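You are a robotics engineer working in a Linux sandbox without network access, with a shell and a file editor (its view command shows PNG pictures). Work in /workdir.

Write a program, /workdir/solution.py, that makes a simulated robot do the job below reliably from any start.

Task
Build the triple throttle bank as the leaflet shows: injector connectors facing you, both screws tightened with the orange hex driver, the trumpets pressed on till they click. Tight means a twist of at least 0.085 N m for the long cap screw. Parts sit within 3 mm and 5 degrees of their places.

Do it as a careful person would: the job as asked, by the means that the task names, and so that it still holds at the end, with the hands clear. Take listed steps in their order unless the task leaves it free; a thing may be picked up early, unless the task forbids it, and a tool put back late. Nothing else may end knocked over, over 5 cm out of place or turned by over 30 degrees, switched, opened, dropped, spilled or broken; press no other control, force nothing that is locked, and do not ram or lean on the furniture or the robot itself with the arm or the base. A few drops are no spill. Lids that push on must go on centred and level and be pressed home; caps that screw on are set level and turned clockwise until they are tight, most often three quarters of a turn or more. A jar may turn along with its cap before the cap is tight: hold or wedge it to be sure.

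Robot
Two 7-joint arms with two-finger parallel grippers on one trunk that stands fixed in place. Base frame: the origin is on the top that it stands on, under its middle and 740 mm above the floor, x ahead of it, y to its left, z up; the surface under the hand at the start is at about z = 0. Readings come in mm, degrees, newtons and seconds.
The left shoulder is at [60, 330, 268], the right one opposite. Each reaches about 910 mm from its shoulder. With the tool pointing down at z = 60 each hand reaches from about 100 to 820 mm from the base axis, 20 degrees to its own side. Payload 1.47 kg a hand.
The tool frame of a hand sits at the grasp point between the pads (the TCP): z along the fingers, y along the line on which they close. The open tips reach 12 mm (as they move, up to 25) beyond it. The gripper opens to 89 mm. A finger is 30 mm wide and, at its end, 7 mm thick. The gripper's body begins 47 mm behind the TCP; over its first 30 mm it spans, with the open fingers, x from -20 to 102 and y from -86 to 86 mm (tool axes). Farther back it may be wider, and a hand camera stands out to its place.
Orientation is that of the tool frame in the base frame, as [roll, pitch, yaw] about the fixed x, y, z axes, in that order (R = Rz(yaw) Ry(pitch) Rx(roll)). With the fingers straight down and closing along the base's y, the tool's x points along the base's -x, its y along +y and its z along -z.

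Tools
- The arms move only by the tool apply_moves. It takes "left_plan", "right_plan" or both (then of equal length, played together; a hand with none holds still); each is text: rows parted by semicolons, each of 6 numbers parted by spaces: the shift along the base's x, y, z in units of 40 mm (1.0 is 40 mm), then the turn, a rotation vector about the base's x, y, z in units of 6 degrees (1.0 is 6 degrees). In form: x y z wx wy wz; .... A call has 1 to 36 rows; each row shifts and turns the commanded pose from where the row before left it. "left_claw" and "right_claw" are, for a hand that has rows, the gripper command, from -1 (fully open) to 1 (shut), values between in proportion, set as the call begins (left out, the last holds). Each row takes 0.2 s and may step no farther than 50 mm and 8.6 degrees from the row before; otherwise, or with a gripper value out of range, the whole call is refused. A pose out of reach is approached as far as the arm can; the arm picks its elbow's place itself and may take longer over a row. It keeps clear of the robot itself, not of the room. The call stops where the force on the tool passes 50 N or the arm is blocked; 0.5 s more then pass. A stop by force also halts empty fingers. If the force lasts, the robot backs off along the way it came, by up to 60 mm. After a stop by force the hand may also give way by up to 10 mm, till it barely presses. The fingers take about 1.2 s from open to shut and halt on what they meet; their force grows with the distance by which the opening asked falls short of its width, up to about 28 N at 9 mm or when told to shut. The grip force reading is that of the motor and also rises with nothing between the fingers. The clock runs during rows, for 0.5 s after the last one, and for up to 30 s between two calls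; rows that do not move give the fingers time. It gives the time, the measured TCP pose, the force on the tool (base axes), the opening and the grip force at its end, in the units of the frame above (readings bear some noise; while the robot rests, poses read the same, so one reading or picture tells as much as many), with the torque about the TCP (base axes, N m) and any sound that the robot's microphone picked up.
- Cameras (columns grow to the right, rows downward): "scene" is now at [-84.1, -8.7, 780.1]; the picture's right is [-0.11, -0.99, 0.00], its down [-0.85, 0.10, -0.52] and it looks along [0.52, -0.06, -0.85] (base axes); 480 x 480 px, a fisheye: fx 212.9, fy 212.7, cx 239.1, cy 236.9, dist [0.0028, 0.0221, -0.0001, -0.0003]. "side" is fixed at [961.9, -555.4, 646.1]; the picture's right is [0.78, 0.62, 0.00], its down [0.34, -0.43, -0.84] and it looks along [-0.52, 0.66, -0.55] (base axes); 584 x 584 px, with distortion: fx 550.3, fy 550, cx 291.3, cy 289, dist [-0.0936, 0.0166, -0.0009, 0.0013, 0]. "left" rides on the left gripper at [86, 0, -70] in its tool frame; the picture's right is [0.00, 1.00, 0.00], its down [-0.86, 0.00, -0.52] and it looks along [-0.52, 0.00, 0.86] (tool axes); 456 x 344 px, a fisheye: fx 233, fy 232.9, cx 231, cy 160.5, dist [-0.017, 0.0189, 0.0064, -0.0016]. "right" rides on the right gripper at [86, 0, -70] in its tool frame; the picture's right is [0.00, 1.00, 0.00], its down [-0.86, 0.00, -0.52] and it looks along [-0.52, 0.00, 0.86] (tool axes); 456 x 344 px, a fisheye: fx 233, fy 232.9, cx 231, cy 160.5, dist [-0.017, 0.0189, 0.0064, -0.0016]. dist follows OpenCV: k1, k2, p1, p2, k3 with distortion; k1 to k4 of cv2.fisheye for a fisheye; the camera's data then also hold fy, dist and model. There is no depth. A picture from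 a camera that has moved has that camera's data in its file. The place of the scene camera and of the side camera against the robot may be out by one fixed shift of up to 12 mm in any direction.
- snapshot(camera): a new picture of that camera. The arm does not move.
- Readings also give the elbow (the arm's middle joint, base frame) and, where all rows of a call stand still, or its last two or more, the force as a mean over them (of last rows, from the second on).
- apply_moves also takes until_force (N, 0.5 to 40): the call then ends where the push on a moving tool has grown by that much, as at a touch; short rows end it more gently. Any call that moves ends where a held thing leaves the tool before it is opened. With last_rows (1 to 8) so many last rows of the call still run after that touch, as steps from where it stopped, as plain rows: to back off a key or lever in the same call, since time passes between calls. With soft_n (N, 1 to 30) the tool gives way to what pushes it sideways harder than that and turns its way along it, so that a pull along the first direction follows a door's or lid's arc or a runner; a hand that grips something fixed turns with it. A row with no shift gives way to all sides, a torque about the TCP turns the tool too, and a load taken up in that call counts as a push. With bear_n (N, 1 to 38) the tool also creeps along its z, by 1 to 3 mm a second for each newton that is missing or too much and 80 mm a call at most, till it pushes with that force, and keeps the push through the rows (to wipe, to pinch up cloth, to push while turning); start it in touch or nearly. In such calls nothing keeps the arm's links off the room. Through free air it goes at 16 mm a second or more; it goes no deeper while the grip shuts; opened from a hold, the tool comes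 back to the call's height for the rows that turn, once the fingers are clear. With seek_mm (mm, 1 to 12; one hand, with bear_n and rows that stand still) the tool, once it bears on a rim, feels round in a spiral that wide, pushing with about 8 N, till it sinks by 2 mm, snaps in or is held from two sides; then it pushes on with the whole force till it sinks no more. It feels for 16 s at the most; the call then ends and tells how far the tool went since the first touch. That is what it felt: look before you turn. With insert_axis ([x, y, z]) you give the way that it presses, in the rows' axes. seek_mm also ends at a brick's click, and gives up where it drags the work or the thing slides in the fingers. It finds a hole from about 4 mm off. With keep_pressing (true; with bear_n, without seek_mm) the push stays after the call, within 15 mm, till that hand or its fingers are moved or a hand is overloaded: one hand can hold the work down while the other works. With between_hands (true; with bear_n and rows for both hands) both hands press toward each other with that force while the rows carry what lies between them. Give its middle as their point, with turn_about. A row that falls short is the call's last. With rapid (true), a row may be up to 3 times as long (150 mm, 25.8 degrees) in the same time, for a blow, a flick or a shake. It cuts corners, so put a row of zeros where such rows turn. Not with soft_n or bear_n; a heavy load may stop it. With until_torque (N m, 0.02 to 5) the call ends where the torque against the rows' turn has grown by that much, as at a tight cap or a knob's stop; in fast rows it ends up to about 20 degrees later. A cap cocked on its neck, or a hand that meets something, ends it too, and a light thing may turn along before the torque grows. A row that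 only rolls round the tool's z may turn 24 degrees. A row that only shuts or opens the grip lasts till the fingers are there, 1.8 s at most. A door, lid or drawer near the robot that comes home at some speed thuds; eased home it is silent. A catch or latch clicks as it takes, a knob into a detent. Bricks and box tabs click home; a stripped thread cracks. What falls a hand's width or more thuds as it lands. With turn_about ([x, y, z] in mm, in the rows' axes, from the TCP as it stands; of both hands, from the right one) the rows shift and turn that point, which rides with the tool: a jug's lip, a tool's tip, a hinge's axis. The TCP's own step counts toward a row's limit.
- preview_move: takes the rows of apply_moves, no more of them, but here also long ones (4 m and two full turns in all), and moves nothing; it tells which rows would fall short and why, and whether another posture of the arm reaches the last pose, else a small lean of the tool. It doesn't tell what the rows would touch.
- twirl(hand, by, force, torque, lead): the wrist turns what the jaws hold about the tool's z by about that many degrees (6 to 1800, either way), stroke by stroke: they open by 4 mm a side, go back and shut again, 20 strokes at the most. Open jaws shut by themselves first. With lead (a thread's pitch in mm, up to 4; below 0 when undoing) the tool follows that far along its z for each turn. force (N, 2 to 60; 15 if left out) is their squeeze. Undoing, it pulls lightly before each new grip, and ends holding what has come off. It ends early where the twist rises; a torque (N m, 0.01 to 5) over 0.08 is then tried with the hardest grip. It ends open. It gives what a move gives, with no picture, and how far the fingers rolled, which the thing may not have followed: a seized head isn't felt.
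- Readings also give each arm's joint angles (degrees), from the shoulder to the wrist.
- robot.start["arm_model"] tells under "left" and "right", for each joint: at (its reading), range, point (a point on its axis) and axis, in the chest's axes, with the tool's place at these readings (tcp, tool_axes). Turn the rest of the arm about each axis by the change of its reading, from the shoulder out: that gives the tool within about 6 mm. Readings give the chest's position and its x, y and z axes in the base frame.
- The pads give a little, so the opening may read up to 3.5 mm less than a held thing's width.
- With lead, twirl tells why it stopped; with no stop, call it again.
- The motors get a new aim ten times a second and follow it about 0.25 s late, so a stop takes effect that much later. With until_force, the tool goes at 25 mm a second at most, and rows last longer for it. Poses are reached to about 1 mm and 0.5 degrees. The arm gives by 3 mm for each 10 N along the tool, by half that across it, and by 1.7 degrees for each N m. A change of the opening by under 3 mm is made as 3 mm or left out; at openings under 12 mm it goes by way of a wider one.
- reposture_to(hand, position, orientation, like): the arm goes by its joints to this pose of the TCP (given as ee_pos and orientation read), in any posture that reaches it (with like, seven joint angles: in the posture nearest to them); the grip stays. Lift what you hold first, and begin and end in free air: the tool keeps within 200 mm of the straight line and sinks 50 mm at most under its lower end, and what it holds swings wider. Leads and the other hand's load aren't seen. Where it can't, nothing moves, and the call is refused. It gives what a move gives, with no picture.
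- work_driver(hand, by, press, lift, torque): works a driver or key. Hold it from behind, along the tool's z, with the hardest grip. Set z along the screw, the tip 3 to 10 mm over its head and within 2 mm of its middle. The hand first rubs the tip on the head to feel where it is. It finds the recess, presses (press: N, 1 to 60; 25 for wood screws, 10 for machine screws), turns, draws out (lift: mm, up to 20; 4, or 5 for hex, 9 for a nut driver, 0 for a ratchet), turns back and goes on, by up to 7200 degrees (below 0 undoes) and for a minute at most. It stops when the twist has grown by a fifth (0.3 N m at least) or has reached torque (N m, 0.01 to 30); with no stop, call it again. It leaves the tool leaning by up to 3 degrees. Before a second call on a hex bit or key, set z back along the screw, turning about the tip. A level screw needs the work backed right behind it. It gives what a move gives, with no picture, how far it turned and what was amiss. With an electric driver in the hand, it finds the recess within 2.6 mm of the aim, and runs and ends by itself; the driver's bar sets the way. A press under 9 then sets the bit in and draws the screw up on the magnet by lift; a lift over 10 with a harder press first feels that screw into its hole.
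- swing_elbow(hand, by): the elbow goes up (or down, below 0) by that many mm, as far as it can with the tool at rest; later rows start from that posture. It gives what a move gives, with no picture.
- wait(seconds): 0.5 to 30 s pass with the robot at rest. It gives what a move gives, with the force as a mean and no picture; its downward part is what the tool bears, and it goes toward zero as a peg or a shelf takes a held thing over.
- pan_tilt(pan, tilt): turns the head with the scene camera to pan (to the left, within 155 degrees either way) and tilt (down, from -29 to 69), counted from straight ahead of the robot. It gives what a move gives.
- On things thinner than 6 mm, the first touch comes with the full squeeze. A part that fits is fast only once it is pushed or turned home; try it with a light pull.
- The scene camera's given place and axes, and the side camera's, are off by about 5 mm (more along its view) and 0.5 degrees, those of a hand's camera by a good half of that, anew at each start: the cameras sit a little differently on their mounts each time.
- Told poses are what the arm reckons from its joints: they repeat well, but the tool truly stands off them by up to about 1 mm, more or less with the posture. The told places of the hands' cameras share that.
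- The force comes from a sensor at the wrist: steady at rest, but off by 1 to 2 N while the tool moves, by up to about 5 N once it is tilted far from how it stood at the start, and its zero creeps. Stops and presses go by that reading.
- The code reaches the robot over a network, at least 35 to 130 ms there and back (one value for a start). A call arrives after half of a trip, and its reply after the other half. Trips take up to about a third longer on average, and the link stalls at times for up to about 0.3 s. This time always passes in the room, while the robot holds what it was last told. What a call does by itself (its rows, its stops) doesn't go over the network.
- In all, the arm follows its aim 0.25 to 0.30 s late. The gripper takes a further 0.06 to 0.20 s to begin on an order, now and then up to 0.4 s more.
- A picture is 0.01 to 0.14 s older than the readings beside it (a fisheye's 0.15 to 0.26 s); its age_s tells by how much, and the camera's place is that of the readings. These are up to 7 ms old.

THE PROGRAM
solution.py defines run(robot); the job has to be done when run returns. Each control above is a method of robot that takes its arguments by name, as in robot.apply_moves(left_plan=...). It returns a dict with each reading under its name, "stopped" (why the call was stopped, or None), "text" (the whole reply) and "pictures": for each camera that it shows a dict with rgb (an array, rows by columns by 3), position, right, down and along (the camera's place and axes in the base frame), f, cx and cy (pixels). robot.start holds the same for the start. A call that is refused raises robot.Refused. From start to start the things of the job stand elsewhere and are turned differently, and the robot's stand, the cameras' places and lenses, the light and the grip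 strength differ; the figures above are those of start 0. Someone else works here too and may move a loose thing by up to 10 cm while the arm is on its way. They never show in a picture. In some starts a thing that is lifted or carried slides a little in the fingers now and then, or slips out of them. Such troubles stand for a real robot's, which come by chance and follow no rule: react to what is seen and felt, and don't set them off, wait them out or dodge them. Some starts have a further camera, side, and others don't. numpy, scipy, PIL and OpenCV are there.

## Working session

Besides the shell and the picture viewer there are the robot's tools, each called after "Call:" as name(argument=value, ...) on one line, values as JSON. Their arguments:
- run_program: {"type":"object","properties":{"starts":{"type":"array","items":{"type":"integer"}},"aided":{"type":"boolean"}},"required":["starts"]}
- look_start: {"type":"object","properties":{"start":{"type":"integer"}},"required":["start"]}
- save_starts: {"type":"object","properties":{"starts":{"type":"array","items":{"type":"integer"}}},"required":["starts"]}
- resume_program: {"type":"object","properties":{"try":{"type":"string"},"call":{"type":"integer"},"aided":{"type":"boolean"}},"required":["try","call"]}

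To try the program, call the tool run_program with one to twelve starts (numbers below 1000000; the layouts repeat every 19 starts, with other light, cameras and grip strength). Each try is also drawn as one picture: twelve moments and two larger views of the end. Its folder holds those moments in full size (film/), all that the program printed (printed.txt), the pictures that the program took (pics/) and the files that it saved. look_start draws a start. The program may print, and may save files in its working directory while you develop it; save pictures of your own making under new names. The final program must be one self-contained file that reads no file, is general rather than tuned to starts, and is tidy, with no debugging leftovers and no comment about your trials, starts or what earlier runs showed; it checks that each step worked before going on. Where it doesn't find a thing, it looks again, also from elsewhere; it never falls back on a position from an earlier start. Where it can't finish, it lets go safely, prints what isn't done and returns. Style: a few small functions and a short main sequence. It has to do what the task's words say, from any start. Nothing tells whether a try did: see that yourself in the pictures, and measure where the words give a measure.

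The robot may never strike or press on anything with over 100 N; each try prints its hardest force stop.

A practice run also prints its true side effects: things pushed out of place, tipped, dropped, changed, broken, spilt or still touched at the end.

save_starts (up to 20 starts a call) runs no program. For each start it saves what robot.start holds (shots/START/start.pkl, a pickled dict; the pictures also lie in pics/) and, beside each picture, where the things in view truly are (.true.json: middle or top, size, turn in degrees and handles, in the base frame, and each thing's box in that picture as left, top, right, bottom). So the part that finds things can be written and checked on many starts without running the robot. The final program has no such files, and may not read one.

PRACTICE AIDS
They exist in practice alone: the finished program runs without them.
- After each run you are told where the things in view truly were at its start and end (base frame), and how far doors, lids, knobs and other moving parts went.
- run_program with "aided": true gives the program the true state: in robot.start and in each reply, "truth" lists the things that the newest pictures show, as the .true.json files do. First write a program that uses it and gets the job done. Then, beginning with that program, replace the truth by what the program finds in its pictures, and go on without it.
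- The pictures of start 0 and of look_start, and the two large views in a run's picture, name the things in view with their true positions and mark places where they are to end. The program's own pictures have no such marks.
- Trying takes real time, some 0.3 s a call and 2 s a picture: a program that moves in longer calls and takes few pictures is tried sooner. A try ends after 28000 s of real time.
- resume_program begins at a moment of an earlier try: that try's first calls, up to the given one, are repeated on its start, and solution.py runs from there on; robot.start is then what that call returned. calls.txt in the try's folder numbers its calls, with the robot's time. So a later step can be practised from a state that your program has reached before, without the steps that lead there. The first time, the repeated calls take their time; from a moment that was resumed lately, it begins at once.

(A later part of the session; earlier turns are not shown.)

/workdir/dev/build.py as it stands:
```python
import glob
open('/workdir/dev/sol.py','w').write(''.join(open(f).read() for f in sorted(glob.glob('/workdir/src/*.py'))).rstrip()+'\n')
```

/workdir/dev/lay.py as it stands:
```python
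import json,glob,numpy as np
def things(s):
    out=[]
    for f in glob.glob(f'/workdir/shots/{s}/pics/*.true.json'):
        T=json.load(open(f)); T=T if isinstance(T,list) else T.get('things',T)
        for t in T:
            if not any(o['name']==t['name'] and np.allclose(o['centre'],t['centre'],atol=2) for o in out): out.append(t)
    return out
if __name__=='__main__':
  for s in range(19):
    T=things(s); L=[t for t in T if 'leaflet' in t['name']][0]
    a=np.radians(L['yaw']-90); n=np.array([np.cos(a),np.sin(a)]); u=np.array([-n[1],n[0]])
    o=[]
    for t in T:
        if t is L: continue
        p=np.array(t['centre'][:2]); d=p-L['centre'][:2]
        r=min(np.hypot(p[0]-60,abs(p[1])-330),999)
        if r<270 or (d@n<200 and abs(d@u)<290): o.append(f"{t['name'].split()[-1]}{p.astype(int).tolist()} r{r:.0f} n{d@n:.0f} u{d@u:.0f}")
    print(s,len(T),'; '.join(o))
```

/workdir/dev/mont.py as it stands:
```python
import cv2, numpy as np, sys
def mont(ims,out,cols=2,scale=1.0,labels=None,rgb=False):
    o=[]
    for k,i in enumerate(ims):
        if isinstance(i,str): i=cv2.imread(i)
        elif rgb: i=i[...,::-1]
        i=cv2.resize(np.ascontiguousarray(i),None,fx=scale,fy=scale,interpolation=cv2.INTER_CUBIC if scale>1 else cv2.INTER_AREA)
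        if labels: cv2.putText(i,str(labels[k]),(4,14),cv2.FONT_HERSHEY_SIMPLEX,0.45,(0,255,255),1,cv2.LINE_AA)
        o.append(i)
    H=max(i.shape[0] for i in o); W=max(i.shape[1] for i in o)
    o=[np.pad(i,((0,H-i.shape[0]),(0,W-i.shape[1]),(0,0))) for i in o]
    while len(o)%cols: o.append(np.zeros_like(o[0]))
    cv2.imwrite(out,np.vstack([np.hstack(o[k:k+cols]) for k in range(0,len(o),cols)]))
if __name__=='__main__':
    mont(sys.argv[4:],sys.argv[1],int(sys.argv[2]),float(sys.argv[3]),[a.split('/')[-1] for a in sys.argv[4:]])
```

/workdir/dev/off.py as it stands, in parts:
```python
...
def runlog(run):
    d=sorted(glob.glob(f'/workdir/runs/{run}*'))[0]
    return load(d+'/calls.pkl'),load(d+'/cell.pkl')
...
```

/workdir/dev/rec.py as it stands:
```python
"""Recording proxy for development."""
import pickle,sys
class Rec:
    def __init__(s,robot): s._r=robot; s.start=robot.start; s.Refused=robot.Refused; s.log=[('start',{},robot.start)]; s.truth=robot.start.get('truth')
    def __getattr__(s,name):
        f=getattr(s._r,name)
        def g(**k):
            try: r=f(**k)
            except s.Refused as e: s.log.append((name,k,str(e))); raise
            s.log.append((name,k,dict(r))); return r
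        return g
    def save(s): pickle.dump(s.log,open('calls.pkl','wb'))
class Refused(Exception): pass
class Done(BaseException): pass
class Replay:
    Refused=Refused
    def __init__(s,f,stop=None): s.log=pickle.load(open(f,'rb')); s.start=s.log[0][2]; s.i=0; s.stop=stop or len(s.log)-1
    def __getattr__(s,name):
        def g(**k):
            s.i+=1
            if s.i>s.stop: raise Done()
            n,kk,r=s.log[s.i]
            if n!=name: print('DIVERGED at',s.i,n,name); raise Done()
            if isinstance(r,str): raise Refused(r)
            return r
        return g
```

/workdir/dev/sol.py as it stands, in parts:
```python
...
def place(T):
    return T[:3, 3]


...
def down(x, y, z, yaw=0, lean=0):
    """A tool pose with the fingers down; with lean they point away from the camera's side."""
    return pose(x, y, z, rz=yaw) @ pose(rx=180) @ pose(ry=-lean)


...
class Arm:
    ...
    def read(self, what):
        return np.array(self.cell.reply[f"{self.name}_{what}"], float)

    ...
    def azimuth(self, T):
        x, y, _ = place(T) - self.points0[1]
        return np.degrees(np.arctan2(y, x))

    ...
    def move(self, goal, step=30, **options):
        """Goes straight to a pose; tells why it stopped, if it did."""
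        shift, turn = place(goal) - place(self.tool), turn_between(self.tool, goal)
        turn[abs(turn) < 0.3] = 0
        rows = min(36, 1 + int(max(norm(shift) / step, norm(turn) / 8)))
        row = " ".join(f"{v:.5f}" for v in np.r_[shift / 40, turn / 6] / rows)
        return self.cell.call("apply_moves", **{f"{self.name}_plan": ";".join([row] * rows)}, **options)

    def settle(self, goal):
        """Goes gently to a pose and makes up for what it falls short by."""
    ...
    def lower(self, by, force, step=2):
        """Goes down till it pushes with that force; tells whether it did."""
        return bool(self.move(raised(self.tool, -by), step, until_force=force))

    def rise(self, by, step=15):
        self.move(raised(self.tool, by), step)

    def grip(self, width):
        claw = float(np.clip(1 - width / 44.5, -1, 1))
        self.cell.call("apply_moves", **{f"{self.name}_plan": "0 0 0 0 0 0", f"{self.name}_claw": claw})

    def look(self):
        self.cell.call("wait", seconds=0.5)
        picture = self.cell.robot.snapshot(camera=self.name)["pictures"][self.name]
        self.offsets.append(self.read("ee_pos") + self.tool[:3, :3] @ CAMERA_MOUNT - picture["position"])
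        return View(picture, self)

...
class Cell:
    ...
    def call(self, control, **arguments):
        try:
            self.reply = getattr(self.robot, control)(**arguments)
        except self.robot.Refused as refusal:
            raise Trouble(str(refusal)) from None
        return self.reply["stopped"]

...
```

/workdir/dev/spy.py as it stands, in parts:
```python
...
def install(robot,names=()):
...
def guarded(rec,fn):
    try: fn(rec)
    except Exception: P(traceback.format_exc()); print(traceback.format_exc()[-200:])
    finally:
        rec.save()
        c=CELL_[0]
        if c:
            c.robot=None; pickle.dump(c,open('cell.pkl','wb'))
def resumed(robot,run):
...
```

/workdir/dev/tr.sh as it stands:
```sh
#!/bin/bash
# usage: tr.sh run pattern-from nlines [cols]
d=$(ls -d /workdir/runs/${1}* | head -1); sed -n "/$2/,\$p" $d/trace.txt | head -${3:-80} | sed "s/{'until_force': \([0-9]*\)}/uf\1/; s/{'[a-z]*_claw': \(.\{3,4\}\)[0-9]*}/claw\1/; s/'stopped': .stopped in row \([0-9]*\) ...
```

```bash
cd /workdir && dev/tr.sh 031 '.' 300 | paste -sd' ' | sed 's/ #/\n#/g; s/ h15.[0-9]\( t0.[0-9]\)\?//g' | cut -c1-170
```

```text
([48.0, 60.0], 0)
#1 163s r [450.1 75.2 78.4] F [ 0.2  0.5 -2.2] w 14.8 claw1.0  ([48.0, 60.0], 0)
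#2 164s r [450.1 75.3 78.4] F [-1.3 -0.6  2.7] w 14.8   ([48.0, 60.0], 0)
#3 165s r [450.3 75.4 78.2] F [-2.2 -1.7  6.2] w 14.8   ([48.0, 60.0], 0)
#4 167s r [450.5 75.8 77.3] F [-3.  -2.1  8.4] w 14.8   ([47.0, 59.0], 0)
#5 168s r [450.4 75.9 76.3] F [-1.7 -1.3  8.5] w 14.8   ([46.0, 58.0], 0)
#6 169s r [450.4 76.0 76.2] F [-3.3 -3.5 12.1] w 14.8   ([46.0, 58.0], 0)
#7 170s r [450.4 76.1 76.0] F [-4.6 -4.5 15.5] w 14.8   ([46.0, 58.0], 0)
#8 172s r [450.4 76.1 76.0] F [0.6 0.9 3. ] w 14.8   ([46.0, 58.0], 0)
#9 173s r [450.4 76.1 76.0] F [1.9 2.2 1.1] w 14.8   ([46.0, 58.0], 0)
#10 174s r [450.3 76.0 76.0] F [ 3.3  3.8 -2.3] w 14.8   ([46.0, 58.0], 0)
#11 176s r [450.4 76.0 76.0] F [ 2.5  4.3 -3.5] w 14.8   ([46.0, 58.0], 0)
#12 177s r [450.2 75.7 76.1] F [ 3.4  5.2 -6.4] w 14.8   ([46.0, 58.0], 0)
#13 178s r [449.9 75.2 76.9] F [ 3.6  4.4 -7.2] w 14.8   ([46.0, 59.0], 1)
#14 179s r [449.5 74.9 82.6] F [0.2 0.6 0.2] w 14.8   ([51.0, 65.0], 4)
#15 181s r [449.8 75.1 80.6] F [-0.2  0.5  0.3] w 14.8   ([49.0, 63.0], 4)
#16 182s r [449.7 75.0 78.5] F [0.4 0.2 0.1] w 14.8   ([47.0, 61.0], 4)
#17 183s r [449.8 75.2 77.4] F [0.  0.2 2.4] w 14.8   ([46.0, 60.0], 4)
#18 184s r [449.8 75.2 77.4] F [-1.2 -1.   5.1] w 14.8   ([46.0, 60.0], 4)
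#19 186s r [450.1 75.5 76.7] F [-1.7 -1.2  7. ] w 14.8   ([45.0, 60.0], 4)
#20 187s r [450.1 75.7 76.3] F [-3.7 -3.8 11.2] w 14.8   ([45.0, 59.0], 4)
#21 188s r [450.1 75.7 76.2] F [-3.7 -3.3 12.9] w 14.8   ([45.0, 59.0], 4)
#22 190s r [450.1 75.7 76.2] F [-5.5 -4.7 16.9] w 14.8   ([45.0, 59.0], 4)
#23 191s r [450.1 75.7 76.2] F [-6.4 -6.3 19.9] w 14.8   ([45.0, 58.0], 3)
#24 192s r [450.3 75.8 75.8] F [-8.2 -7.9 23.2] w 14.4   ([45.0, 58.0], 2)
#25 193s r [450.6 76.2 75.3] F [-7.8 -8.9 26.1] w 14.8   ([45.0, 57.0], 1)
#26 195s r [450.6 76.2 75.3] F [0.4 0.5 4.9] w 14.8   ([45.0, 57.0], 1)
#27 196s r [450.6 76.2 75.3] F [1.1 0.9 3.1] w 14.8   ([45.0, 57.0], 1)
#28 197s r [450.6 76.2 75.3] F [ 2.8  2.8 -0.4] w 14.8   ([45.0, 57.0], 1)
#29 198s r [450.6 76.1 75.3] F [ 3.6  3.7 -2.4] w 14.8   ([45.0, 57.0], 1)
#30 200s r [450.4 75.7 75.3] F [ 4.3  4.3 -5.3] w 14.8   ([45.0, 57.0], 1)
#31 201s r [450.2 75.4 75.0] F [ 4.3  3.8 -6.6] w 14.8   ([45.0, 57.0], 1)
#32 202s r [449.9 75.0 75.3] F [ 5.6  4.8 -9.9] w 14.8   ([45.0, 58.0], 1)
#33 204s r [449.9 74.9 75.3] F [  5.4   6.3 -12. ] w 14.8   ([45.0, 58.0], 1)
#34 205s r [449.6 73.8 78.4] F [-1.  -0.7 -0.5] w 14.8   ([47.0, 61.0], 3)
#35 206s r [449.2 74.9 82.4] F [0.  0.  0.2] w 14.8   ([51.0, 65.0], 3)
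#36 207s r [449.1 75.0 80.3] F [-0.2  0.1  0.4] w 14.8   ([49.0, 63.0], 3)
#37 209s r [449.2 74.9 78.3] F [-0.4  0.6 -0.3] w 14.8   ([47.0, 61.0], 3)
#38 210s r [449.3 75.3 77.4] F [-0.4  0.1  2.8] w 14.8   ([46.0, 60.0], 3)
#39 211s r [449.4 75.4 77.3] F [-1.7 -1.2  6.1] w 14.8   ([46.0, 60.0], 3)
#40 213s r [450.1 75.9 76.0] F [-1.9 -1.2  6.6] w 14.8   ([45.0, 59.0], 3)
#41 214s r [450.2 75.9 75.9] F [-3.6 -2.4 10.8] w 14.8   ([45.0, 59.0], 3)
#42 215s r [450.4 76.0 75.7] F [-4.6 -3.8 13.7] w 14.4   ([45.0, 58.0], 2)
#43 216s r [450.4 76.0 75.6] F [-5.8 -4.9 15.9] w 14.4   ([45.0, 58.0], 2)
#44 218s r [450.4 76.1 75.6] F [-5.5 -6.2 19.3] w 14.4   ([45.0, 58.0], 2)
#45 219s r [450.7 76.3 75.3] F [-7.  -8.  22.7] w 14.4   ([45.0, 58.0], 1)
#46 220s r [450.8 76.4 75.0] F [-8.3 -9.3 26. ] w 14.4   ([45.0, 57.0], 1)
#47 222s r [451.2 76.5 73.7] F [-8.7 -9.9 27.9] w 14.4   ([45.0, 57.0], 0)
#48 223s r [451.3 76.5 73.6] F [-10.3 -11.2  30.5] w 14.4   ([45.0, 57.0], 0)
#49 224s r [451.3 76.6 73.6] F [-11.8 -12.6  34. ] w 14.4   ([45.0, 57.0], 0)
#50 225s r [451.3 76.5 73.6] F [-12.1 -12.3  37. ] w 14.4   ([45.0, 57.0], 0)
#51 227s r [451.3 76.5 73.6] F [-1.1 -0.8  8.1] w 14.4   ([45.0, 57.0], 0)
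#52 228s r [451.3 76.5 73.6] F [-0.7 -0.1  6.5] w 14.4   ([45.0, 57.0], 0)
#53 229s r [451.3 76.5 73.6] F [1.6 2.2 2.8] w 14.4   ([45.0, 57.0], 0)
#54 230s r [451.3 76.5 73.6] F [2.2 2.6 1.2] w 14.4   ([45.0, 57.0], 0)
#55 232s r [451.3 76.5 73.6] F [ 3.6  4.5 -2.3] w 14.4   ([45.0, 57.0], 0)
#56 233s r [451.3 76.4 73.7] F [ 4.3  5.  -4.1] w 14.4   ([45.0, 57.0], 0)
#57 234s r [450.8 75.4 73.9] F [ 4.5  4.7 -6.5] w 14.4   ([45.0, 57.0], 0)
#58 236s r [450.7 75.2 74.0] F [ 5.4  4.9 -7.9] w 14.4   ([45.0, 57.0], 0)
#59 237s r [450.6 75.2 74.0] F [  6.6   5.9 -10.2] w 14.4   ([45.0, 57.0], 0)
#60 238s r [450.6 75.0 74.2] F [  7.5   7.5 -13.5] w 14.4   ([45.0, 58.0], 1)
#61 239s r [449.3 75.0 83.2] F [0.1 0.7 0.4] w 14.8   ([53.0, 68.0], 4)
#62 241s r [449.4 75.1 83.3] F [0.2 0.5 0.2] w 30.8 claw0.30  ([47.0, 60.0], 3)
#63 242s r [449.4 75.0 123.2] F [0.6 0.6 0. ] w 30.8  
#65 look TRUE seal [450.0, 75.0, 53.0] y-119.0 t3
```

```bash
cd /workdir && grep -n "PRINT\|left the tool\|HELD\|heard" runs/026_start1/trace.txt | cut -c1-230 | head -40; python3 - <<'E'
import sys; sys.path.insert(0,'/workdir/dev')
from off import *
L,c=runlog('026_start1')
for i,(n,k,r) in enumerate(L):
    if isinstance(r,dict) and 'left the tool' in str(r.get('stopped')):
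        for j in range(i-3,i+2):
            n,k,r=L[j]
            if 'right_ee_pos' in r: print(j,n,r['clock'],r['right_ee_pos'],r['right_width'],r['right_grip_force'],[(t['centre'],t['tilt']) for t in r['truth'] if 'seal' in t['name']],r.get('heard'),(r['stopped'] or '')[:100])
        print()
E
```

```text
87:    #85 HELD seal err(tool) [103.7 -10.5  66.6] tilt 0 dyaw  w 21.1
90:PRINT Trouble: the seal slipped out of the fingers.
121:    #107 HELD seal err(tool) [-0.4 -0.5 -0.5] tilt 0 dyaw  w 22.0
177:    #145 166s apply r [447.2 -214.4 58.4 h-29.9] F [ 0.2 -0.2 -0.1] w 20.9  {'stopped': 'stopped in row 2 (right hand): the held thing left the tool; the commanded pose is now the measured one'}
185:    #151 HELD seal err(tool) [-0.6 79.7 21.3] tilt 0 dyaw  w 20.9
188:PRINT Trouble: the seal slipped out of the fingers.
232:    #186 HELD seal err(tool) [-0.  80.2 22.1] tilt 0 dyaw  w 20.9
235:PRINT Trouble: the seal slipped out of the fingers.
272:    #215 HELD seal err(tool) [-0.1  0.3  0.4] tilt 0 dyaw  w 22.0
439:PRINT Trouble: no seal could be picked up.
561:PRINT Trouble: no seal could be picked up.
684:PRINT Trouble: no seal could be picked up.
799:PRINT Trouble: no seal could be picked up.
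926:PRINT Trouble: no seal could be picked up.
1037:PRINT Trouble: no seal could be picked up.
1038:PRINT Not done: the seals, the injectors, the spacers, the rail, putting the screws in, tightening the screws, putting the driver back, setting the connectors straight, the trumpets
142 wait 163.6 [446.3, -213.8, 31.3] 22.0 3.2 [([627.0, -272.0, 13.0], 90), ([447.0, -214.0, 6.0], 0), ([450.0, -105.0, 51.0], 0)] None 
144 apply_moves 164.8 [446.5, -213.9, 41.7] 22.0 0.0 [([627.0, -272.0, 13.0], 90), ([447.0, -214.0, 6.0], 0), ([450.0, -105.0, 51.0], 0)] None 
145 apply_moves 165.5 [446.7, -213.8, 58.4] 20.9 0.0 [([627.0, -272.0, 13.0], 90), ([447.0, -214.0, 6.0], 0), ([450.0, -105.0, 51.0], 0)] None stopped in row 2 (right hand): the held thing left the tool; the commanded pose is now the measured 
146 reposture_to 166.7 [447.2, -214.8, 150.5] 20.9 0.1 [([627.0, -272.0, 13.0], 90), ([447.0, -214.0, 6.0], 0), ([450.0, -105.0, 51.0], 0)] None 
```

```bash
cd /workdir && python3 - <<'E'
import sys; sys.path.insert(0,'/workdir/dev')
from off import *
L,c=runlog('026_start1')
for j in list(range(76,87))+list(range(178,187)):
    n,k,r=L[j]
    if 'right_ee_pos' in r: print(j,n,r['clock'],r['right_ee_pos'],r['right_width'],r['right_grip_force'],[(t['centre'],t['tilt']) for t in r['truth'] if 'seal' in t['name']],r.get('heard'),(r['stopped'] or '')[:100])
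E
dev/tr.sh 026_start1 '#73 ' 22
```

```text
76 apply_moves 90.2 [559.0, -391.2, 32.0] 34.1 0.1 [([559.0, -392.0, 6.0], 0), ([447.0, -214.0, 6.0], 0), ([554.0, -96.0, 6.0], 0)] None 
77 apply_moves 91.4 [559.1, -391.3, 32.3] 22.0 2.4 [([559.0, -392.0, 6.0], 0), ([447.0, -214.0, 6.0], 0), ([554.0, -96.0, 6.0], 0)] None 
78 wait 92.5 [559.1, -391.3, 32.3] 22.0 1.9 [([559.0, -392.0, 6.0], 0), ([447.0, -214.0, 6.0], 0), ([554.0, -96.0, 6.0], 0)] None 
80 apply_moves 93.8 [559.3, -391.4, 41.9] 22.0 2.5 [([559.0, -392.0, 16.0], 0), ([447.0, -214.0, 6.0], 0), ([554.0, -96.0, 6.0], 0)] None 
81 apply_moves 95.4 [558.5, -391.8, 111.8] 22.0 2.1 [([559.0, -392.0, 86.0], 0), ([447.0, -214.0, 6.0], 0), ([554.0, -96.0, 6.0], 0)] None 
82 reposture_to 97.2 [450.3, -105.4, 121.2] 21.1 0.0 [([625.0, -273.0, 12.0], 90), ([447.0, -214.0, 6.0], 0), ([554.0, -96.0, 6.0], 0)] None 
83 apply_moves 98.8 [449.8, -105.2, 98.7] 21.1 0.0 [([627.0, -272.0, 13.0], 90), ([447.0, -214.0, 6.0], 0), ([554.0, -96.0, 6.0], 0)] None 
84 wait 99.8 [449.9, -105.2, 99.1] 21.1 0.1 [([627.0, -272.0, 13.0], 90), ([447.0, -214.0, 6.0], 0), ([554.0, -96.0, 6.0], 0)] None 
86 apply_moves 101.8 [449.8, -105.3, 159.4] 21.1 0.1 [([627.0, -272.0, 13.0], 90), ([447.0, -214.0, 6.0], 0), ([554.0, -96.0, 6.0], 0)] None 
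179 apply_moves 200.9 [622.0, -270.8, 42.0] 20.9 0.1 [([629.0, -270.0, 12.0], 90), ([447.0, -214.0, 6.0], 0), ([450.0, -105.0, 51.0], 0)] None 
180 apply_moves 202.5 [621.7, -270.8, 111.8] 20.9 0.0 [([629.0, -270.0, 12.0], 90), ([447.0, -214.0, 6.0], 0), ([450.0, -105.0, 51.0], 0)] None 
181 reposture_to 203.7 [622.2, -271.1, 150.4] 20.9 0.0 [([629.0, -270.0, 12.0], 90), ([447.0, -214.0, 6.0], 0), ([450.0, -105.0, 51.0], 0)] None 
182 reposture_to 206.0 [450.3, -26.5, 150.1] 20.9 0.0 [([629.0, -270.0, 12.0], 90), ([447.0, -214.0, 6.0], 0), ([450.0, -105.0, 51.0], 0)] None 
183 reposture_to 207.7 [450.1, -26.2, 120.9] 20.9 0.1 [([629.0, -270.0, 12.0], 90), ([447.0, -214.0, 6.0], 0), ([450.0, -105.0, 51.0], 0)] None 
184 apply_moves 209.2 [448.3, -25.6, 99.5] 20.9 0.1 [([629.0, -270.0, 12.0], 90), ([447.0, -214.0, 6.0], 0), ([450.0, -105.0, 51.0], 0)] None 
185 wait 210.3 [448.8, -24.7, 99.3] 20.9 0.1 [([629.0, -270.0, 12.0], 90), ([447.0, -214.0, 6.0], 0), ([450.0, -105.0, 51.0], 0)] None 
#73 87s r [560.2 -391.1 47.1 h-0.1] F [ 0.1 -0.2  0.1] w 34.1 uf8 
#74 88s r [559.8 -392.2 46.9 h-0.1] F [ 0.1 -0.2  0.1] w 34.1 uf8 
#75 90s r [559.5 -391.6 30.6 h0.0] F [ 0.3 -0.1  0.1] w 34.1 uf8 
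#76 90s r [559.5 -391.8 32.0 h-0.1] F [ 0.3 -0.2  0.2] w 34.1 uf8 
#77 91s r [559.6 -391.9 32.3 h-0.1] F [ 0.3 -0.4  1. ] w 22.0 claw0.52 
#79 look TRUE seal [559.0, -392.0, 6.0] y-164.0 t0
= fit_part () seal[559.6 -391.9 -0.0 h-0.0] s1.00 -> seal[559.6 -392.0 -0.0 h-0.0] s1.00
#80 94s r [559.8 -392.0 41.9 h-0.1] F [ 0.2 -0.2  0.1] w 22.0  
#81 95s r [559.0 -392.4 111.8 h0.0] F [0.2 0.  0. ] w 22.0  
< fetch right
> offer right [0.0 -80.0 45.0 h0.0] 4
#82 97s repos r [450.8 -106.0 121.2 h-0.4] F [ 0.3 -0.3  0.3] w 21.1  
#83 99s r [450.3 -105.8 98.7 h-0.4] F [ 0.2 -0.1  0.2] w 21.1 uf8 
> check_hold right
#85 HELD seal err(tool) [103.7 -10.5  66.6] tilt 0 dyaw  w 21.1
! check_hold the seal slipped out of the fingers
! offer the seal slipped out of the fingers
PRINT Trouble: the seal slipped out of the fingers.
> recover 
#86 102s r [450.3 -105.9 159.4 h-0.4] F [ 0.  -0.2  0.1] w 21.1  
> fetch  seal
> sight right seal[554.4 -95.7 0.0 h0.0] s0.52
```

```bash
cd /workdir && dev/tr.sh 026_start3 '#715 ' 32; echo; dev/tr.sh 026_start0 '#846 ' 22; echo ...; dev/tr.sh 026_start0 '#889 ' 16; echo; dev/tr.sh 026_start10 '#845 ' 14; dev/tr.sh 026_start10 '#892 ' 12;  dev/tr.sh 026_start10 '#925 ' 22
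```

```text
#715 1337s repos l [567.4 183.0 199.6 h-14.9] F [ 0.   0.1 -1.7] w 52.4  
#716 1340s repos l [398.6 -103.9 199.9 h0.1] F [-0.3  0.2 -1.6] w 52.4  
#717 1340s repos l [399.7 -104.0 173.7 h0.1] F [-0.5  0.2 -1.6] w 52.4  
#718 1342s l [399.4 -104.4 151.6 h0.1] F [ 0.1  0.2 -1.3] w 52.4 uf8 
> check_hold left
#720 HELD trumpet err(tool) [ 0.8  0.5 -0.6] tilt 0 dyaw  w 52.4
SLIDE [ 0.2 -0.2 -0. ] tilt 0.0 s0.87
< check_hold 
= fit_body () [449.5 -25.0 -0.0 h-0.0] -> ([449.6 -24.7 -0.0 h-0.0] 0.80)
< offer [399.5 -104.4 125.5 h0.1]
> feel_in left [399.5 -104.4 125.5 h0.1] 8.50 3.50
#721 1345s l [399.5 -104.7 138.2 h0.1] F [-0.3  0.3 -1.9] w 52.4 uf8 
#722 1347s l [399.5 -104.7 126.9 h0.1] F [-0.7  0.6  2.3] w 52.4 uf6 
#723 1351s l [401.6 -106.8 123.5 h0.3 t1.0] F [-2.6  3.8 17.3] w 52.0 uf22 
> let_go left 30
#724 1353s l [401.4 -107.0 124.9 h0.3 t1.0] F [-0.2  0.2 -1.3] w 62.8 claw-0.4 
#725 1354s l [399.5 -104.8 140.7 h0.2] F [-0.5  0.3 -1. ] w 62.8  
< let_go trumpet[402.3 -107.7 73.0 h15.2 t1.0] s1.00
#726 1356s l [399.5 -104.8 140.6 h0.2] F [-0.2  0.3 -1. ] w 52.0 claw0.01 
> press left 122 24
#727 1360s l [401.6 -106.3 137.6 h0.2 t0.5] F [-2.6  4.4 15.5] w 52.0 uf24 
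< press 115.30
#728 1360s l [400.2 -105.9 138.5 h0.2 t0.7] F [ 2.5 -3.3 -1. ] w 52.0  
#729 1361s l [400.2 -105.8 138.5 h0.2 t0.7] F [ 2.5 -3.5 -1. ] w 52.0 claw0.01 
> press left 122 30
#730 1364s l [401.6 -106.6 135.3 h0.3 t0.9] F [-1.4  3.2 17.5] w 52.0 uf30 
< press 113.00
#731 1365s l [399.7 -106.2 136.0 h0.2 t0.7] F [ 2.  -3.4 -0.2] w 52.0  
#732 1366s l [399.7 -106.2 136.0 h0.2 t0.7] F [ 2.  -3.1 -0.1] w 52.0 claw0.01 
> press left 122 36
#733 1370s l [401.7 -106.7 131.5 h0.3 t0.7] F [-1.9  4.7 17.4] w 52.0 uf36 
< press 109.20

#846 1425s l [400.3 -5.8 137.6 h-0.1] F [-0.8 -0.7  0.1] w 53.6 uf8 
#847 1426s l [400.3 -5.8 137.8 h-0.1] F [-0.8 -0.6  0.1] w 53.6 uf8 
#848 1427s l [399.5 -4.6 137.7 h-0.1] F [-0.5 -0.6  0.2] w 53.6 uf8 
#849 1428s l [399.4 -5.8 137.5 h-0.1] F [-0.6 -0.5  0.2] w 53.6 uf8 
#850 1428s l [399.6 -5.5 137.3 h-0.1] F [-0.7 -0.5  0.1] w 53.6 uf8 
#851 1432s l [400.1 -5.4 126.4 h-0.1] F [-0.8 -0.8  1.1] w 53.6 uf6 {TOUCH r10}
#852 1435s l [402.0 -6.9 122.9 h-0.2 t0.6] F [-3.7  2.3 16.9] w 53.6 uf22 
> let_go left 30
#853 1437s l [401.5 -6.7 124.3 h-0.2 t0.6] F [-0.4 -0.9  0.6] w 61.9 claw-0.4 
#854 1439s l [399.5 -4.8 142.5 h-0.1 t0.3] F [-0.4 -0.7  0.3] w 62.3  
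< let_go trumpet[401.8 -7.1 73.0 h14.8 t0.6] s1.00
#855 1440s l [400.5 -5.5 145.3 h-0.2 t0.3] F [-0.6 -0.5  4.7] w 44.8 claw0.01 
> press left 122 24
#856 1443s l [400.6 -7.0 144.8 h0.0] F [-2.1 -1.8  2.9] w 38.8 uf24 {TOUCH r13, 'heard': 'snap'}
< press 121.53
#857 1444s l [400.1 -5.2 156.0 h0.1] F [-0.6 -0.6  0.8] w 43.5  
> confirm left trumpet [-50.0 -80.0 75.0 h0.0]
#859 look TRUE trumpet [400.0, -5.0, 98.0] y-29.0 t0
= fit_part () trumpet[399.1 -5.3 75.0 h0.1] s1.00 -> trumpet[398.9 -5.3 74.5 h0.1] s0.87
> fetch  trumpet
> sight left trumpet[469.0 533.2 -0.0 h0.0] s0.57
#860 1447s repos l [399.2 -6.1 199.3 h0.1] F [-0.6 -0.6  0.3] w 43.5  
...
#889 1482s l [399.9 74.5 137.0 h-0.2] F [-0.7 -0.5  0.3] w 53.2 uf8 
#890 1483s l [399.9 74.5 138.0 h-0.2] F [-0.7 -0.5  0.4] w 53.2 uf8 
#891 1484s l [398.9 74.7 137.7 h-0.2] F [-0.5 -0.8  0.4] w 53.2 uf8 
#892 1485s l [399.0 74.7 137.8 h-0.2] F [-0.6 -0.8  0.2] w 53.2 uf8 
#893 1487s l [399.7 74.5 126.4 h-0.2] F [-1.7  0.2  4.6] w 53.2 uf6 
#894 1491s l [402.6 72.6 121.1 h-0.3 t1.1] F [-1.7  0.7 17.8] w 52.1 uf22 
> let_go left 30
#895 1493s l [402.6 72.5 122.1 h-0.3 t1.1] F [-0.8 -0.6  0.8] w 62.9 claw-0.4 
#896 1495s l [399.4 75.1 139.8 h-0.2 t0.4] F [-0.7 -0.8  0.6] w 62.9  
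< let_go trumpet[403.0 72.1 71.0 h-15.2 t1.0] s1.00
#897 1496s l [399.5 75.0 140.0 h-0.2 t0.4] F [-0.9 -0.9  0.9] w 52.4 claw0.01 
> press left 122 24
#898 1500s l [402.3 73.1 136.0 h-0.3 t1.0] F [-2.9  0.8 17.6] w 52.1 uf24 
< press 113.84
#899 1500s l [399.7 73.6 137.8 h-0.3 t0.9] F [ 2.3 -5.1  0.7] w 52.1  
#900 1501s l [399.7 73.6 137.9 h-0.3 t0.8] F [ 2.  -5.   0.5] w 52.1 claw0.01 

#845 HELD trumpet err(tool) [-0.  -0.7  0.4] tilt 0 dyaw  w 53.6
SLIDE [ 0.1 -0.1 -0. ] tilt 0.0 s0.83
< check_hold 
= fit_body () [450.1 -25.4 0.0 h-0.0] -> ([450.1 -25.1 0.0 h0.1] 0.70)
< offer [399.9 -25.0 125.7 h-0.0]
> feel_in left [399.9 -25.0 125.7 h-0.0] 8.50 3.50
#846 1524s l [399.8 -24.4 138.0 h-0.2] F [ 0.5 -0.3 -1.3] w 53.6 uf8 
#847 1524s l [400.0 -24.6 138.5 h-0.2] F [ 0.4 -0.3 -1.4] w 53.6 uf8 
#848 1527s l [400.0 -25.2 127.1 h-0.2] F [ 0.6 -0.6 -0.3] w 53.6 uf6 {TOUCH r10}
#849 1531s l [401.3 -27.8 123.9 h-0.2 t1.0] F [-1.8  0.8 15.2] w 53.2 uf22 
> let_go left 30
#850 1533s l [401.1 -27.6 125.3 h-0.2 t1.0] F [ 0.6 -0.8 -1. ] w 62.0 claw-0.4 
#851 1535s l [399.6 -24.9 143.3 h-0.2 t0.4] F [ 0.4 -0.3 -0.7] w 62.0  
< let_go trumpet[402.1 -28.6 73.2 h-15.1 t0.8] s1.00
#892 1577s l [400.5 54.8 137.4 h-0.1 t0.3] F [ 0.5 -0.9 -1.5] w 53.6 uf8 
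#893 1580s l [400.8 54.9 126.9 h-0.1] F [ 0.3 -0.8  0. ] w 53.6 uf6 {TOUCH r10}
#894 1584s l [402.5 53.6 122.4 h-0.2 t0.7] F [-1.9  2.9 15.2] w 53.6 uf22 
> let_go left 30
#895 1586s l [402.3 53.8 123.5 h-0.2 t0.8] F [ 1.1 -1.  -1.1] w 62.0 claw-0.4 
#896 1587s l [400.6 54.8 143.1 h-0.2] F [ 1.1 -0.6 -1.2] w 62.0  
< let_go trumpet[402.8 53.0 72.0 h14.9 t0.7] s1.00
#897 1589s l [400.6 54.9 143.2 h-0.2] F [ 1.2 -0.6 -1. ] w 52.8 claw0.01 
> press left 122 24
#898 1592s l [400.4 54.7 141.6 h-0.2] F [-0.6 -0.1  0.1] w 52.8 uf24 {TOUCH r12, 'heard': 'snap'}
< press 119.48
#899 1592s l [400.6 54.3 154.3 h-0.2] F [ 1.2 -0.6 -1.1] w 41.6  {'stopped': 'stopped in row 1 (left hand): the held thing left the tool; the commanded pose is now the measured one'}
```

```bash
cd /workdir && cat > solution.py <<'E'
import sys; sys.path.insert(0,'/workdir/dev')
import sol, spy
from sol import *
def main(robot):
    c=spy.resumed(robot,'026_start0'); a=c.arms[1]; a.held=None
    def truth():
        t=[t for t in c.reply['truth'] if 'trumpet' in t['name'] and norm(t['centre'][:2]-place(a.tool)[:2])<9]
        spy.P('   ',t and (t[0]['foot_top_z'],t[0]['tilt']),c.reply['left_grip_force'])
    def st(d): return c.call('apply_moves',left_plan=f'0 0 {d/40} 0 0 0;0 0 0 0 0 0;0 0 0 0 0 0')
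    a.rise(30); a.look()
    for w,yaw in ((46,0),(40,0),(34,0),(46,90),(26,0)):
        a.move(down(399.5,75,165,yaw)); a.grip(w); a.settle(down(399.5,75,149,yaw)); 
        for i in range(9):
            s=st(-3); truth()
            if s or a.read('contact_force')[2]>38: break
        a.look()
        a.rise(35)
def run(robot): spy.guarded(spy.install(robot), main)
E
```

```text
(no output)
```

Call:
resume_program(try="026_start0", call=896, aided=true)

```text
start 0: the program ran to its end; ended at 1600 s after 84 calls; force stops 2, the hardest at 50 N; side effects: bank trumpet2 is still touched; picture: runs/032_start0/film.png
truly, at the start (base frame, mm): seat seal middle [520.0, -141.0, 6.0], turned 170.0 degrees; rail injector middle [486.0, -298.0, 34.0], turned 125.0 degrees; seat seal middle [526.0, -53.0, 6.0], turned -125.0 degrees; rail injector middle [448.0, -90.0, 34.0], turned 101.0 degrees; seat seal middle [607.0, -121.0, 6.0], turned 161.0 degrees; rail injector middle [300.0, -252.0, 34.0], turned -69.0 degrees; rail spacer middle [560.0, 48.0, 15.0], turned -28.0 degrees; rail spacer middle [385.0, -102.0, 15.0], turned -65.0 degrees; fuel rail middle [617.0, 83.0, 16.0], turned 91.0 degrees; long cap screw middle [490.0, 303.0, 30.0], turned 90.0 degrees; long cap screw middle [490.0, 347.0, 30.0], turned 90.0 degrees; intake trumpet middle [409.0, 280.0, 23.0], turned 95.0 degrees; intake trumpet middle [471.0, 534.0, 23.0], turned 142.0 degrees; intake trumpet middle [527.0, 221.0, 23.0], turned -44.0 degrees; triple bank leaflet middle [227.0, 3.0, 133.0], turned 83.0 degrees; large hex driver middle [570.0, 425.0, 80.0], turned 90.0 degrees
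truly, at the end (base frame, mm): seat seal middle [450.0, 155.0, 51.0], turned 155.0 degrees; rail injector middle [457.0, 75.0, 69.0], turned 89.0 degrees; seat seal middle [450.0, 75.0, 51.0], turned -110.0 degrees; rail injector middle [457.0, -5.0, 69.0], turned 90.0 degrees; seat seal middle [450.0, -5.0, 51.0], turned 131.0 degrees; rail injector middle [457.0, 155.0, 69.0], turned 90.0 degrees; rail spacer middle [475.0, 35.0, 75.0], turned 1.0 degrees; rail spacer middle [475.0, 115.0, 75.0], turned -155.0 degrees; fuel rail middle [462.0, 87.0, 106.0], turned 90.0 degrees; long cap screw middle [475.0, 35.0, 76.0], turned 76.0 degrees; long cap screw middle [475.0, 115.0, 76.0], turned 70.0 degrees; intake trumpet middle [409.0, 280.0, 23.0], turned 95.0 degrees; intake trumpet middle [400.0, 75.0, 128.0], turned 135.0 degrees; intake trumpet middle [400.0, -5.0, 98.0], turned -29.0 degrees; triple bank leaflet middle [227.0, 3.0, 133.0], turned 83.0 degrees; large hex driver middle [568.0, 424.0, 80.0], turned 90.0 degrees
```

```bash
cd /workdir; dev/tr.sh 032 '.' 300 | paste -sd' ' | sed 's/ #/\n#/g' | cut -c1-170
```

```text
#1 1496s l [399.4 75.0 170.8 h-0.2 t0.4] F [-0.8 -0.4  0.3] w 62.9  
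#3 look TRUE trumpet [400.0, 75.0, 99.0] y133.0 t0
#4 1498s l [399.3 75.1 164.9 h-0.2 t0.3] F [-0.4 -0.7  0.5] w 62.9  
#5 1499s l [399.4 75.1 165.0 h-0.2 t0.3] F [-0.6 -0.8  0.6] w 45.6 claw-0.0 
#6 1501s l [399.6 75.2 149.3 h-0.2 t0.3] F [-0.9 -0.6  0.9] w 45.6 uf8 
#7 1502s l [399.5 75.1 146.2 h-0.2 t0.3] F [-0.8 -0.5  0.9] w 45.6   ([76.0, 122.0], 0) 0.1
#8 1503s l [399.8 74.6 145.2 h-0.2 t0.3] F [-0.9 -0.2  4.3] w 46.0   ([76.0, 122.0], 0) 0.4
#9 1505s l [400.0 74.3 145.0 h-0.2 t0.3] F [-4.   1.9 10.9] w 46.4   ([76.0, 122.0], 0) 2.4
#10 1507s l [401.2 73.4 145.3 h-0.1 t0.4] F [-3.2  0.4 14.6] w 43.1   ([76.0, 122.0], 0) 0.1
#11 1508s l [401.6 72.0 144.6 h-0.3 t0.5] F [-1.3 -0.4  1.8] w 45.6  {SPIKE 50 r3} ([75.0, 126.0], 4) 0.7
#13 look TRUE trumpet [400.0, 76.0, 100.0] y136.0 t4
#14 1511s l [401.5 71.8 179.9 h-0.2 t0.5] F [-0.5 -0.9  0.6] w 45.6  
#15 1512s l [399.5 75.0 164.8 h-0.2] F [-0.6 -0.6  0.8] w 45.6  
#16 1513s l [399.5 75.0 164.8 h-0.2] F [-0.5 -0.6  0.7] w 39.5 claw0.10 
#17 1514s l [399.7 75.2 149.1 h-0.2] F [-0.5 -0.8  0.8] w 39.5 uf8 
#18 1516s l [399.4 75.3 146.2 h-0.2] F [-0.6 -0.4  0.8] w 39.5   ([76.0, 122.0], 0) 0.1
#19 1517s l [399.9 74.8 145.9 h-0.2] F [-2.1  0.3  5.6] w 39.5   ([76.0, 122.0], 0) 0.1
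#20 1518s l [400.2 74.4 145.6 h-0.2] F [-3.6  2.1 11.6] w 40.5   ([76.0, 122.0], 0) 2.6
#21 1519s l [400.3 74.4 145.5 h-0.3] F [-5.5  2.  15.7] w 40.9   ([76.0, 122.0], 0) 2.3
#22 1521s l [400.3 73.6 145.0 h-0.4] F [-8.2  1.9 21.5] w 36.5  {'heard': 'snap'} ([75.0, 121.0], 0) 3.6
#23 1523s l [400.3 72.7 144.6 h-0.4 t0.4] F [-10.1   2.6  27.5] w 38.4   ([75.0, 121.0], 0) 4.4
#24 1524s l [400.3 72.3 144.6 h-0.4 t0.6] F [-11.6   3.4  31.5] w 38.8   ([75.0, 121.0], 0) 5.8
#25 1525s l [400.5 72.1 144.5 h-0.4 t0.8] F [-14.4   4.1  37.5] w 39.1   ([75.0, 121.0], 0) 7.6
#26 1527s l [400.7 73.1 143.4 h-0.3 t1.1] F [-16.2   6.9  42.2] w 42.8   ([75.0, 121.0], 0) 11.0
#28 look TRUE trumpet [400.0, 75.0, 98.0] y135.0 t0
#29 1530s l [399.2 75.0 135.1 h-0.2 t0.3] F [-0.5 -1.1  0.3] w 41.2  {'stopped': 'stopped in row 2 (left hand): the held thing left the tool; the commanded pose is now th
#30 1531s l [399.3 74.7 164.6 h-0.1] F [-0.7 -0.5  0.3] w 40.1  
#31 1532s l [399.3 74.7 164.5 h-0.1] F [-0.8 -0.6  0.5] w 34.0 claw0.23 
#32 1534s l [399.9 75.4 149.4 h-0.1] F [-0.9 -0.6  0.7] w 34.0 uf8 
#33 1534s l [399.8 75.4 149.4 h-0.1] F [-0.8 -0.7  0.9] w 34.0 uf8 
#34 1535s l [399.8 75.4 149.4 h-0.1] F [-0.7 -0.7  0.8] w 34.0 uf8 
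#35 1536s l [399.8 74.1 148.3 h-0.2 t0.3] F [-0.8 -0.8  0.9] w 34.0 uf8 
#36 1537s l [400.0 75.4 149.5 h-0.1] F [-0.8 -0.9  0.9] w 34.0 uf8 
#37 1538s l [399.2 75.2 146.0 h-0.1] F [-0.5 -0.8  0.7] w 34.0   ([75.0, 121.0], 0) 0.0
#38 1540s l [399.5 74.8 145.1 h-0.2] F [-1.8 -0.1  4.7] w 34.0   ([75.0, 121.0], 0) 0.0
#39 1541s l [399.4 74.4 144.9 h-0.1] F [-5.3  1.8 11.2] w 34.8   ([75.0, 121.0], 0) 1.7
#40 1543s l [399.7 72.8 145.3 h-0.4] F [-8.  -0.3 16.4] w 30.8   ([75.0, 121.0], 0) 1.3
#41 1544s l [399.7 72.3 145.2 h-0.4 t0.3] F [-8.   1.2 21.3] w 31.2   ([75.0, 121.0], 0) 2.6
#42 1545s l [399.7 72.3 144.9 h-0.4 t0.4] F [-10.3   1.8  27.3] w 31.5   ([75.0, 121.0], 0) 3.5
#43 1547s l [399.8 72.0 144.8 h-0.3 t0.6] F [-12.7   2.7  33.1] w 32.5   ([75.0, 121.0], 0) 4.3
#44 1548s l [399.7 71.5 145.2 h-0.3 t0.8] F [-15.    4.3  39.2] w 32.9   ([75.0, 121.0], 0) 6.1
#46 look TRUE trumpet [400.0, 75.0, 98.0] y135.0 t0
#47 1550s l [399.2 75.0 159.6 h-0.3 t0.4] F [-0.6 -0.9  0.7] w 33.6  {'stopped': 'stopped in row 3 (left hand): the held thing left the tool; the commanded pose is now th
#48 1554s l [399.4 75.3 164.2 h90.1 t0.3] F [-0.7 -0.7  0.7] w 33.6  
#49 1555s l [399.4 75.2 164.2 h90.0 t0.4] F [-0.6 -0.5  0.6] w 45.6 claw-0.0 
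#50 1556s l [399.0 74.5 149.7 h90.0 t0.3] F [-0.6 -0.8  0.8] w 45.6 uf8 
#51 1557s l [399.6 74.5 148.1 h90.0 t0.3] F [-0.7 -0.3  0.8] w 45.6 uf8 
#52 1558s l [400.2 75.5 149.3 h90.0] F [-0.7 -0.5  0.3] w 45.6 uf8 
#53 1559s l [399.1 74.4 149.4 h90.0] F [-0.9 -0.6  0.5] w 45.6 uf8 
#54 1560s l [399.2 74.6 149.3 h90.0 t0.3] F [-0.9 -0.5  0.5] w 45.6 uf8 
#55 1561s l [399.2 74.7 146.2 h90.0] F [-0.6 -0.3  0.5] w 45.6   ([75.0, 121.0], 0) 0.1
#56 1562s l [399.2 74.6 144.0 h90.0] F [-1.  -0.7  3. ] w 45.6   ([75.0, 121.0], 0) 0.0
#57 1564s l [399.6 74.6 143.8 h90.0] F [-3.   1.4  9.3] w 46.4   ([75.0, 121.0], 0) 1.9
#58 1566s l [401.1 74.2 144.0 h90.1] F [-2.4  2.3 14.6] w 44.5   ([75.0, 121.0], 0) 2.9
#59 1567s l [401.3 74.3 143.9 h90.1] F [-3.9  1.9 19.1] w 44.8   ([75.0, 121.0], 0) 3.7
#60 1568s l [401.7 74.4 143.7 h90.1 t0.4] F [-5.8  3.5 25.2] w 45.2   ([75.0, 121.0], 0) 5.8
#61 1570s l [401.9 74.3 142.3 h90.2 t0.4] F [-7.1  4.6 29.3] w 49.6   ([75.0, 121.0], 0) 8.7
#62 1572s l [405.7 75.0 130.4 h90.4 t0.7] F [ 1.9 -1.3  1.1] w 42.4  {'stopped': 'stopped in row 3 (left hand): the held thing left the tool; the commanded pose is now th
#64 look TRUE trumpet [400.0, 75.0, 98.0] y135.0 t0
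#65 1574s l [404.2 75.0 165.3 h90.4 t0.6] F [-0.8 -0.5  0.3] w 46.0  
#66 1577s l [400.1 74.5 165.0 h-0.1] F [-1.  -0.8  1. ] w 46.0  
#67 1579s l [400.0 74.3 164.9 h-0.1] F [-1.2 -0.5  0.8] w 26.0 claw0.41 
#68 1580s l [400.0 75.4 149.1 h-0.1] F [-0.7 -0.7  0.6] w 26.0 uf8 
#69 1581s l [400.0 75.4 149.3 h-0.1] F [-0.9 -0.6  0.7] w 26.0 uf8 
#70 1582s l [398.9 75.3 149.2 h-0.1] F [-1.1 -0.6  0.6] w 26.0 uf8 
#71 1583s l [398.9 75.4 149.2 h-0.1] F [-1.1 -0.6  0.7] w 26.0 uf8 
#72 1584s l [399.9 74.1 149.1 h-0.1] F [-1.1 -0.5  0.8] w 26.0 uf8 
#73 1585s l [399.7 74.2 145.7 h-0.1] F [-0.9 -0.8  0.6] w 26.0   ([75.0, 121.0], 0) 0.1
#74 1586s l [400.0 73.8 145.5 h-0.1] F [-2.6  0.3  5.9] w 26.0   ([75.0, 121.0], 0) 0.0
#75 1588s l [400.0 73.7 145.4 h-0.1] F [-4.   0.6 11.2] w 26.4   ([75.0, 121.0], 0) 0.4
#76 1589s l [400.1 71.5 144.7 h0.0 t0.6] F [-4.8 -3.  14.2] w 27.2   ([75.0, 121.0], 0) 1.9
#77 1591s l [400.1 69.1 143.4 h0.0 t0.9] F [-6.2 -5.7 17.2] w 27.9   ([75.0, 121.0], 0) 3.7
#78 1592s l [400.0 66.4 142.2 h-0.1 t1.1] F [-7.9 -8.7 19.3] w 28.9   ([75.0, 121.0], 0) 5.2
#79 1594s l [400.2 65.2 141.3 h-0.5 t1.2] F [ -7.2 -11.2  21.3] w 30.0   [] 6.9
#80 1595s l [399.4 71.1 132.3 h-0.3] F [-4.  -2.4 10.2] w 27.9   ([75.0, 121.0], 0) 0.0
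#81 1596s l [399.2 74.2 124.7 h0.2 t0.3] F [-3.1 -0.4  7.2] w 23.2   ([75.0, 121.0], 0) 0.1
#83 look TRUE trumpet [400.0, 75.0, 98.0] y135.0 t0
#84 1600s l [400.1 74.7 156.5 h0.2] F [-0.8 -0.7  0. ] w 26.4  {'heard': 'pop'}
```

```bash
cd /workdir
cat > solution.py <<'E'
import sys; sys.path.insert(0,'/workdir/dev')
import sol, spy
from sol import *
def main(robot):
    c=spy.resumed(robot,'026_start0'); a=c.arms[1]; a.held=None
    def truth():
        t=[t for t in c.reply['truth'] if 'trumpet' in t['name'] and norm(t['centre'][:2]-place(a.tool)[:2])<9]
        spy.P('   ',t and (t[0]['foot_top_z'],t[0]['tilt']),c.reply['left_wrist_torque'])
    az=a.azimuth(a.tool); R=np.array([np.cos(np.radians(az)),np.sin(np.radians(az)),0])
    def st(d,r=0):
        v=(R*r+[0,0,d])/40
        s=c.call('apply_moves',left_plan=f'{v[0]} {v[1]} {v[2]} 0 0 0;0 0 0 0 0 0;0 0 0 0 0 0'); truth(); return s
    a.rise(30); a.look()
    for w,yaw,k in ((38,az,0.5),(38,az,0.25),(38,0,0.5)):
        a.move(down(399.5,75,165,yaw)); a.grip(w); a.settle(down(399.5,75,149,yaw)); 
        a.lower(8,3,1)
        n=0
        for i in range(9):
            s=st(-3,-3*k); n+=1
            if s or a.read('contact_force')[2]>35: break
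        for i in range(n//2): st(6,6*k)
        a.rise(25)
def run(robot): spy.guarded(spy.install(robot), main)
E
```

```text
(no output)
```

Call:
resume_program(try="026_start0", call=896, aided=true)

```text
start 0: the program ran to its end; ended at 1568 s after 55 calls; force stops 0; side effects: none; picture: runs/033_start0/film.png
truly, at the start (base frame, mm): seat seal middle [520.0, -141.0, 6.0], turned 170.0 degrees; rail injector middle [486.0, -298.0, 34.0], turned 125.0 degrees; seat seal middle [526.0, -53.0, 6.0], turned -125.0 degrees; rail injector middle [448.0, -90.0, 34.0], turned 101.0 degrees; seat seal middle [607.0, -121.0, 6.0], turned 161.0 degrees; rail injector middle [300.0, -252.0, 34.0], turned -69.0 degrees; rail spacer middle [560.0, 48.0, 15.0], turned -28.0 degrees; rail spacer middle [385.0, -102.0, 15.0], turned -65.0 degrees; fuel rail middle [617.0, 83.0, 16.0], turned 91.0 degrees; long cap screw middle [490.0, 303.0, 30.0], turned 90.0 degrees; long cap screw middle [490.0, 347.0, 30.0], turned 90.0 degrees; intake trumpet middle [409.0, 280.0, 23.0], turned 95.0 degrees; intake trumpet middle [471.0, 534.0, 23.0], turned 142.0 degrees; intake trumpet middle [527.0, 221.0, 23.0], turned -44.0 degrees; triple bank leaflet middle [227.0, 3.0, 133.0], turned 83.0 degrees; large hex driver middle [570.0, 425.0, 80.0], turned 90.0 degrees
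truly, at the end (base frame, mm): seat seal middle [450.0, 155.0, 51.0], turned 155.0 degrees; rail injector middle [457.0, 75.0, 69.0], turned 89.0 degrees; seat seal middle [450.0, 75.0, 51.0], turned -110.0 degrees; rail injector middle [457.0, -5.0, 69.0], turned 90.0 degrees; seat seal middle [450.0, -5.0, 51.0], turned 131.0 degrees; rail injector middle [457.0, 155.0, 69.0], turned 90.0 degrees; rail spacer middle [475.0, 35.0, 75.0], turned 1.0 degrees; rail spacer middle [475.0, 115.0, 75.0], turned -155.0 degrees; fuel rail middle [462.0, 87.0, 106.0], turned 90.0 degrees; long cap screw middle [475.0, 35.0, 76.0], turned 76.0 degrees; long cap screw middle [475.0, 115.0, 76.0], turned 70.0 degrees; intake trumpet middle [409.0, 280.0, 23.0], turned 95.0 degrees; intake trumpet middle [400.0, 75.0, 98.0], turned 133.0 degrees; intake trumpet middle [400.0, -5.0, 98.0], turned -29.0 degrees; triple bank leaflet middle [227.0, 3.0, 133.0], turned 83.0 degrees; large hex driver middle [568.0, 424.0, 80.0], turned 90.0 degrees
```

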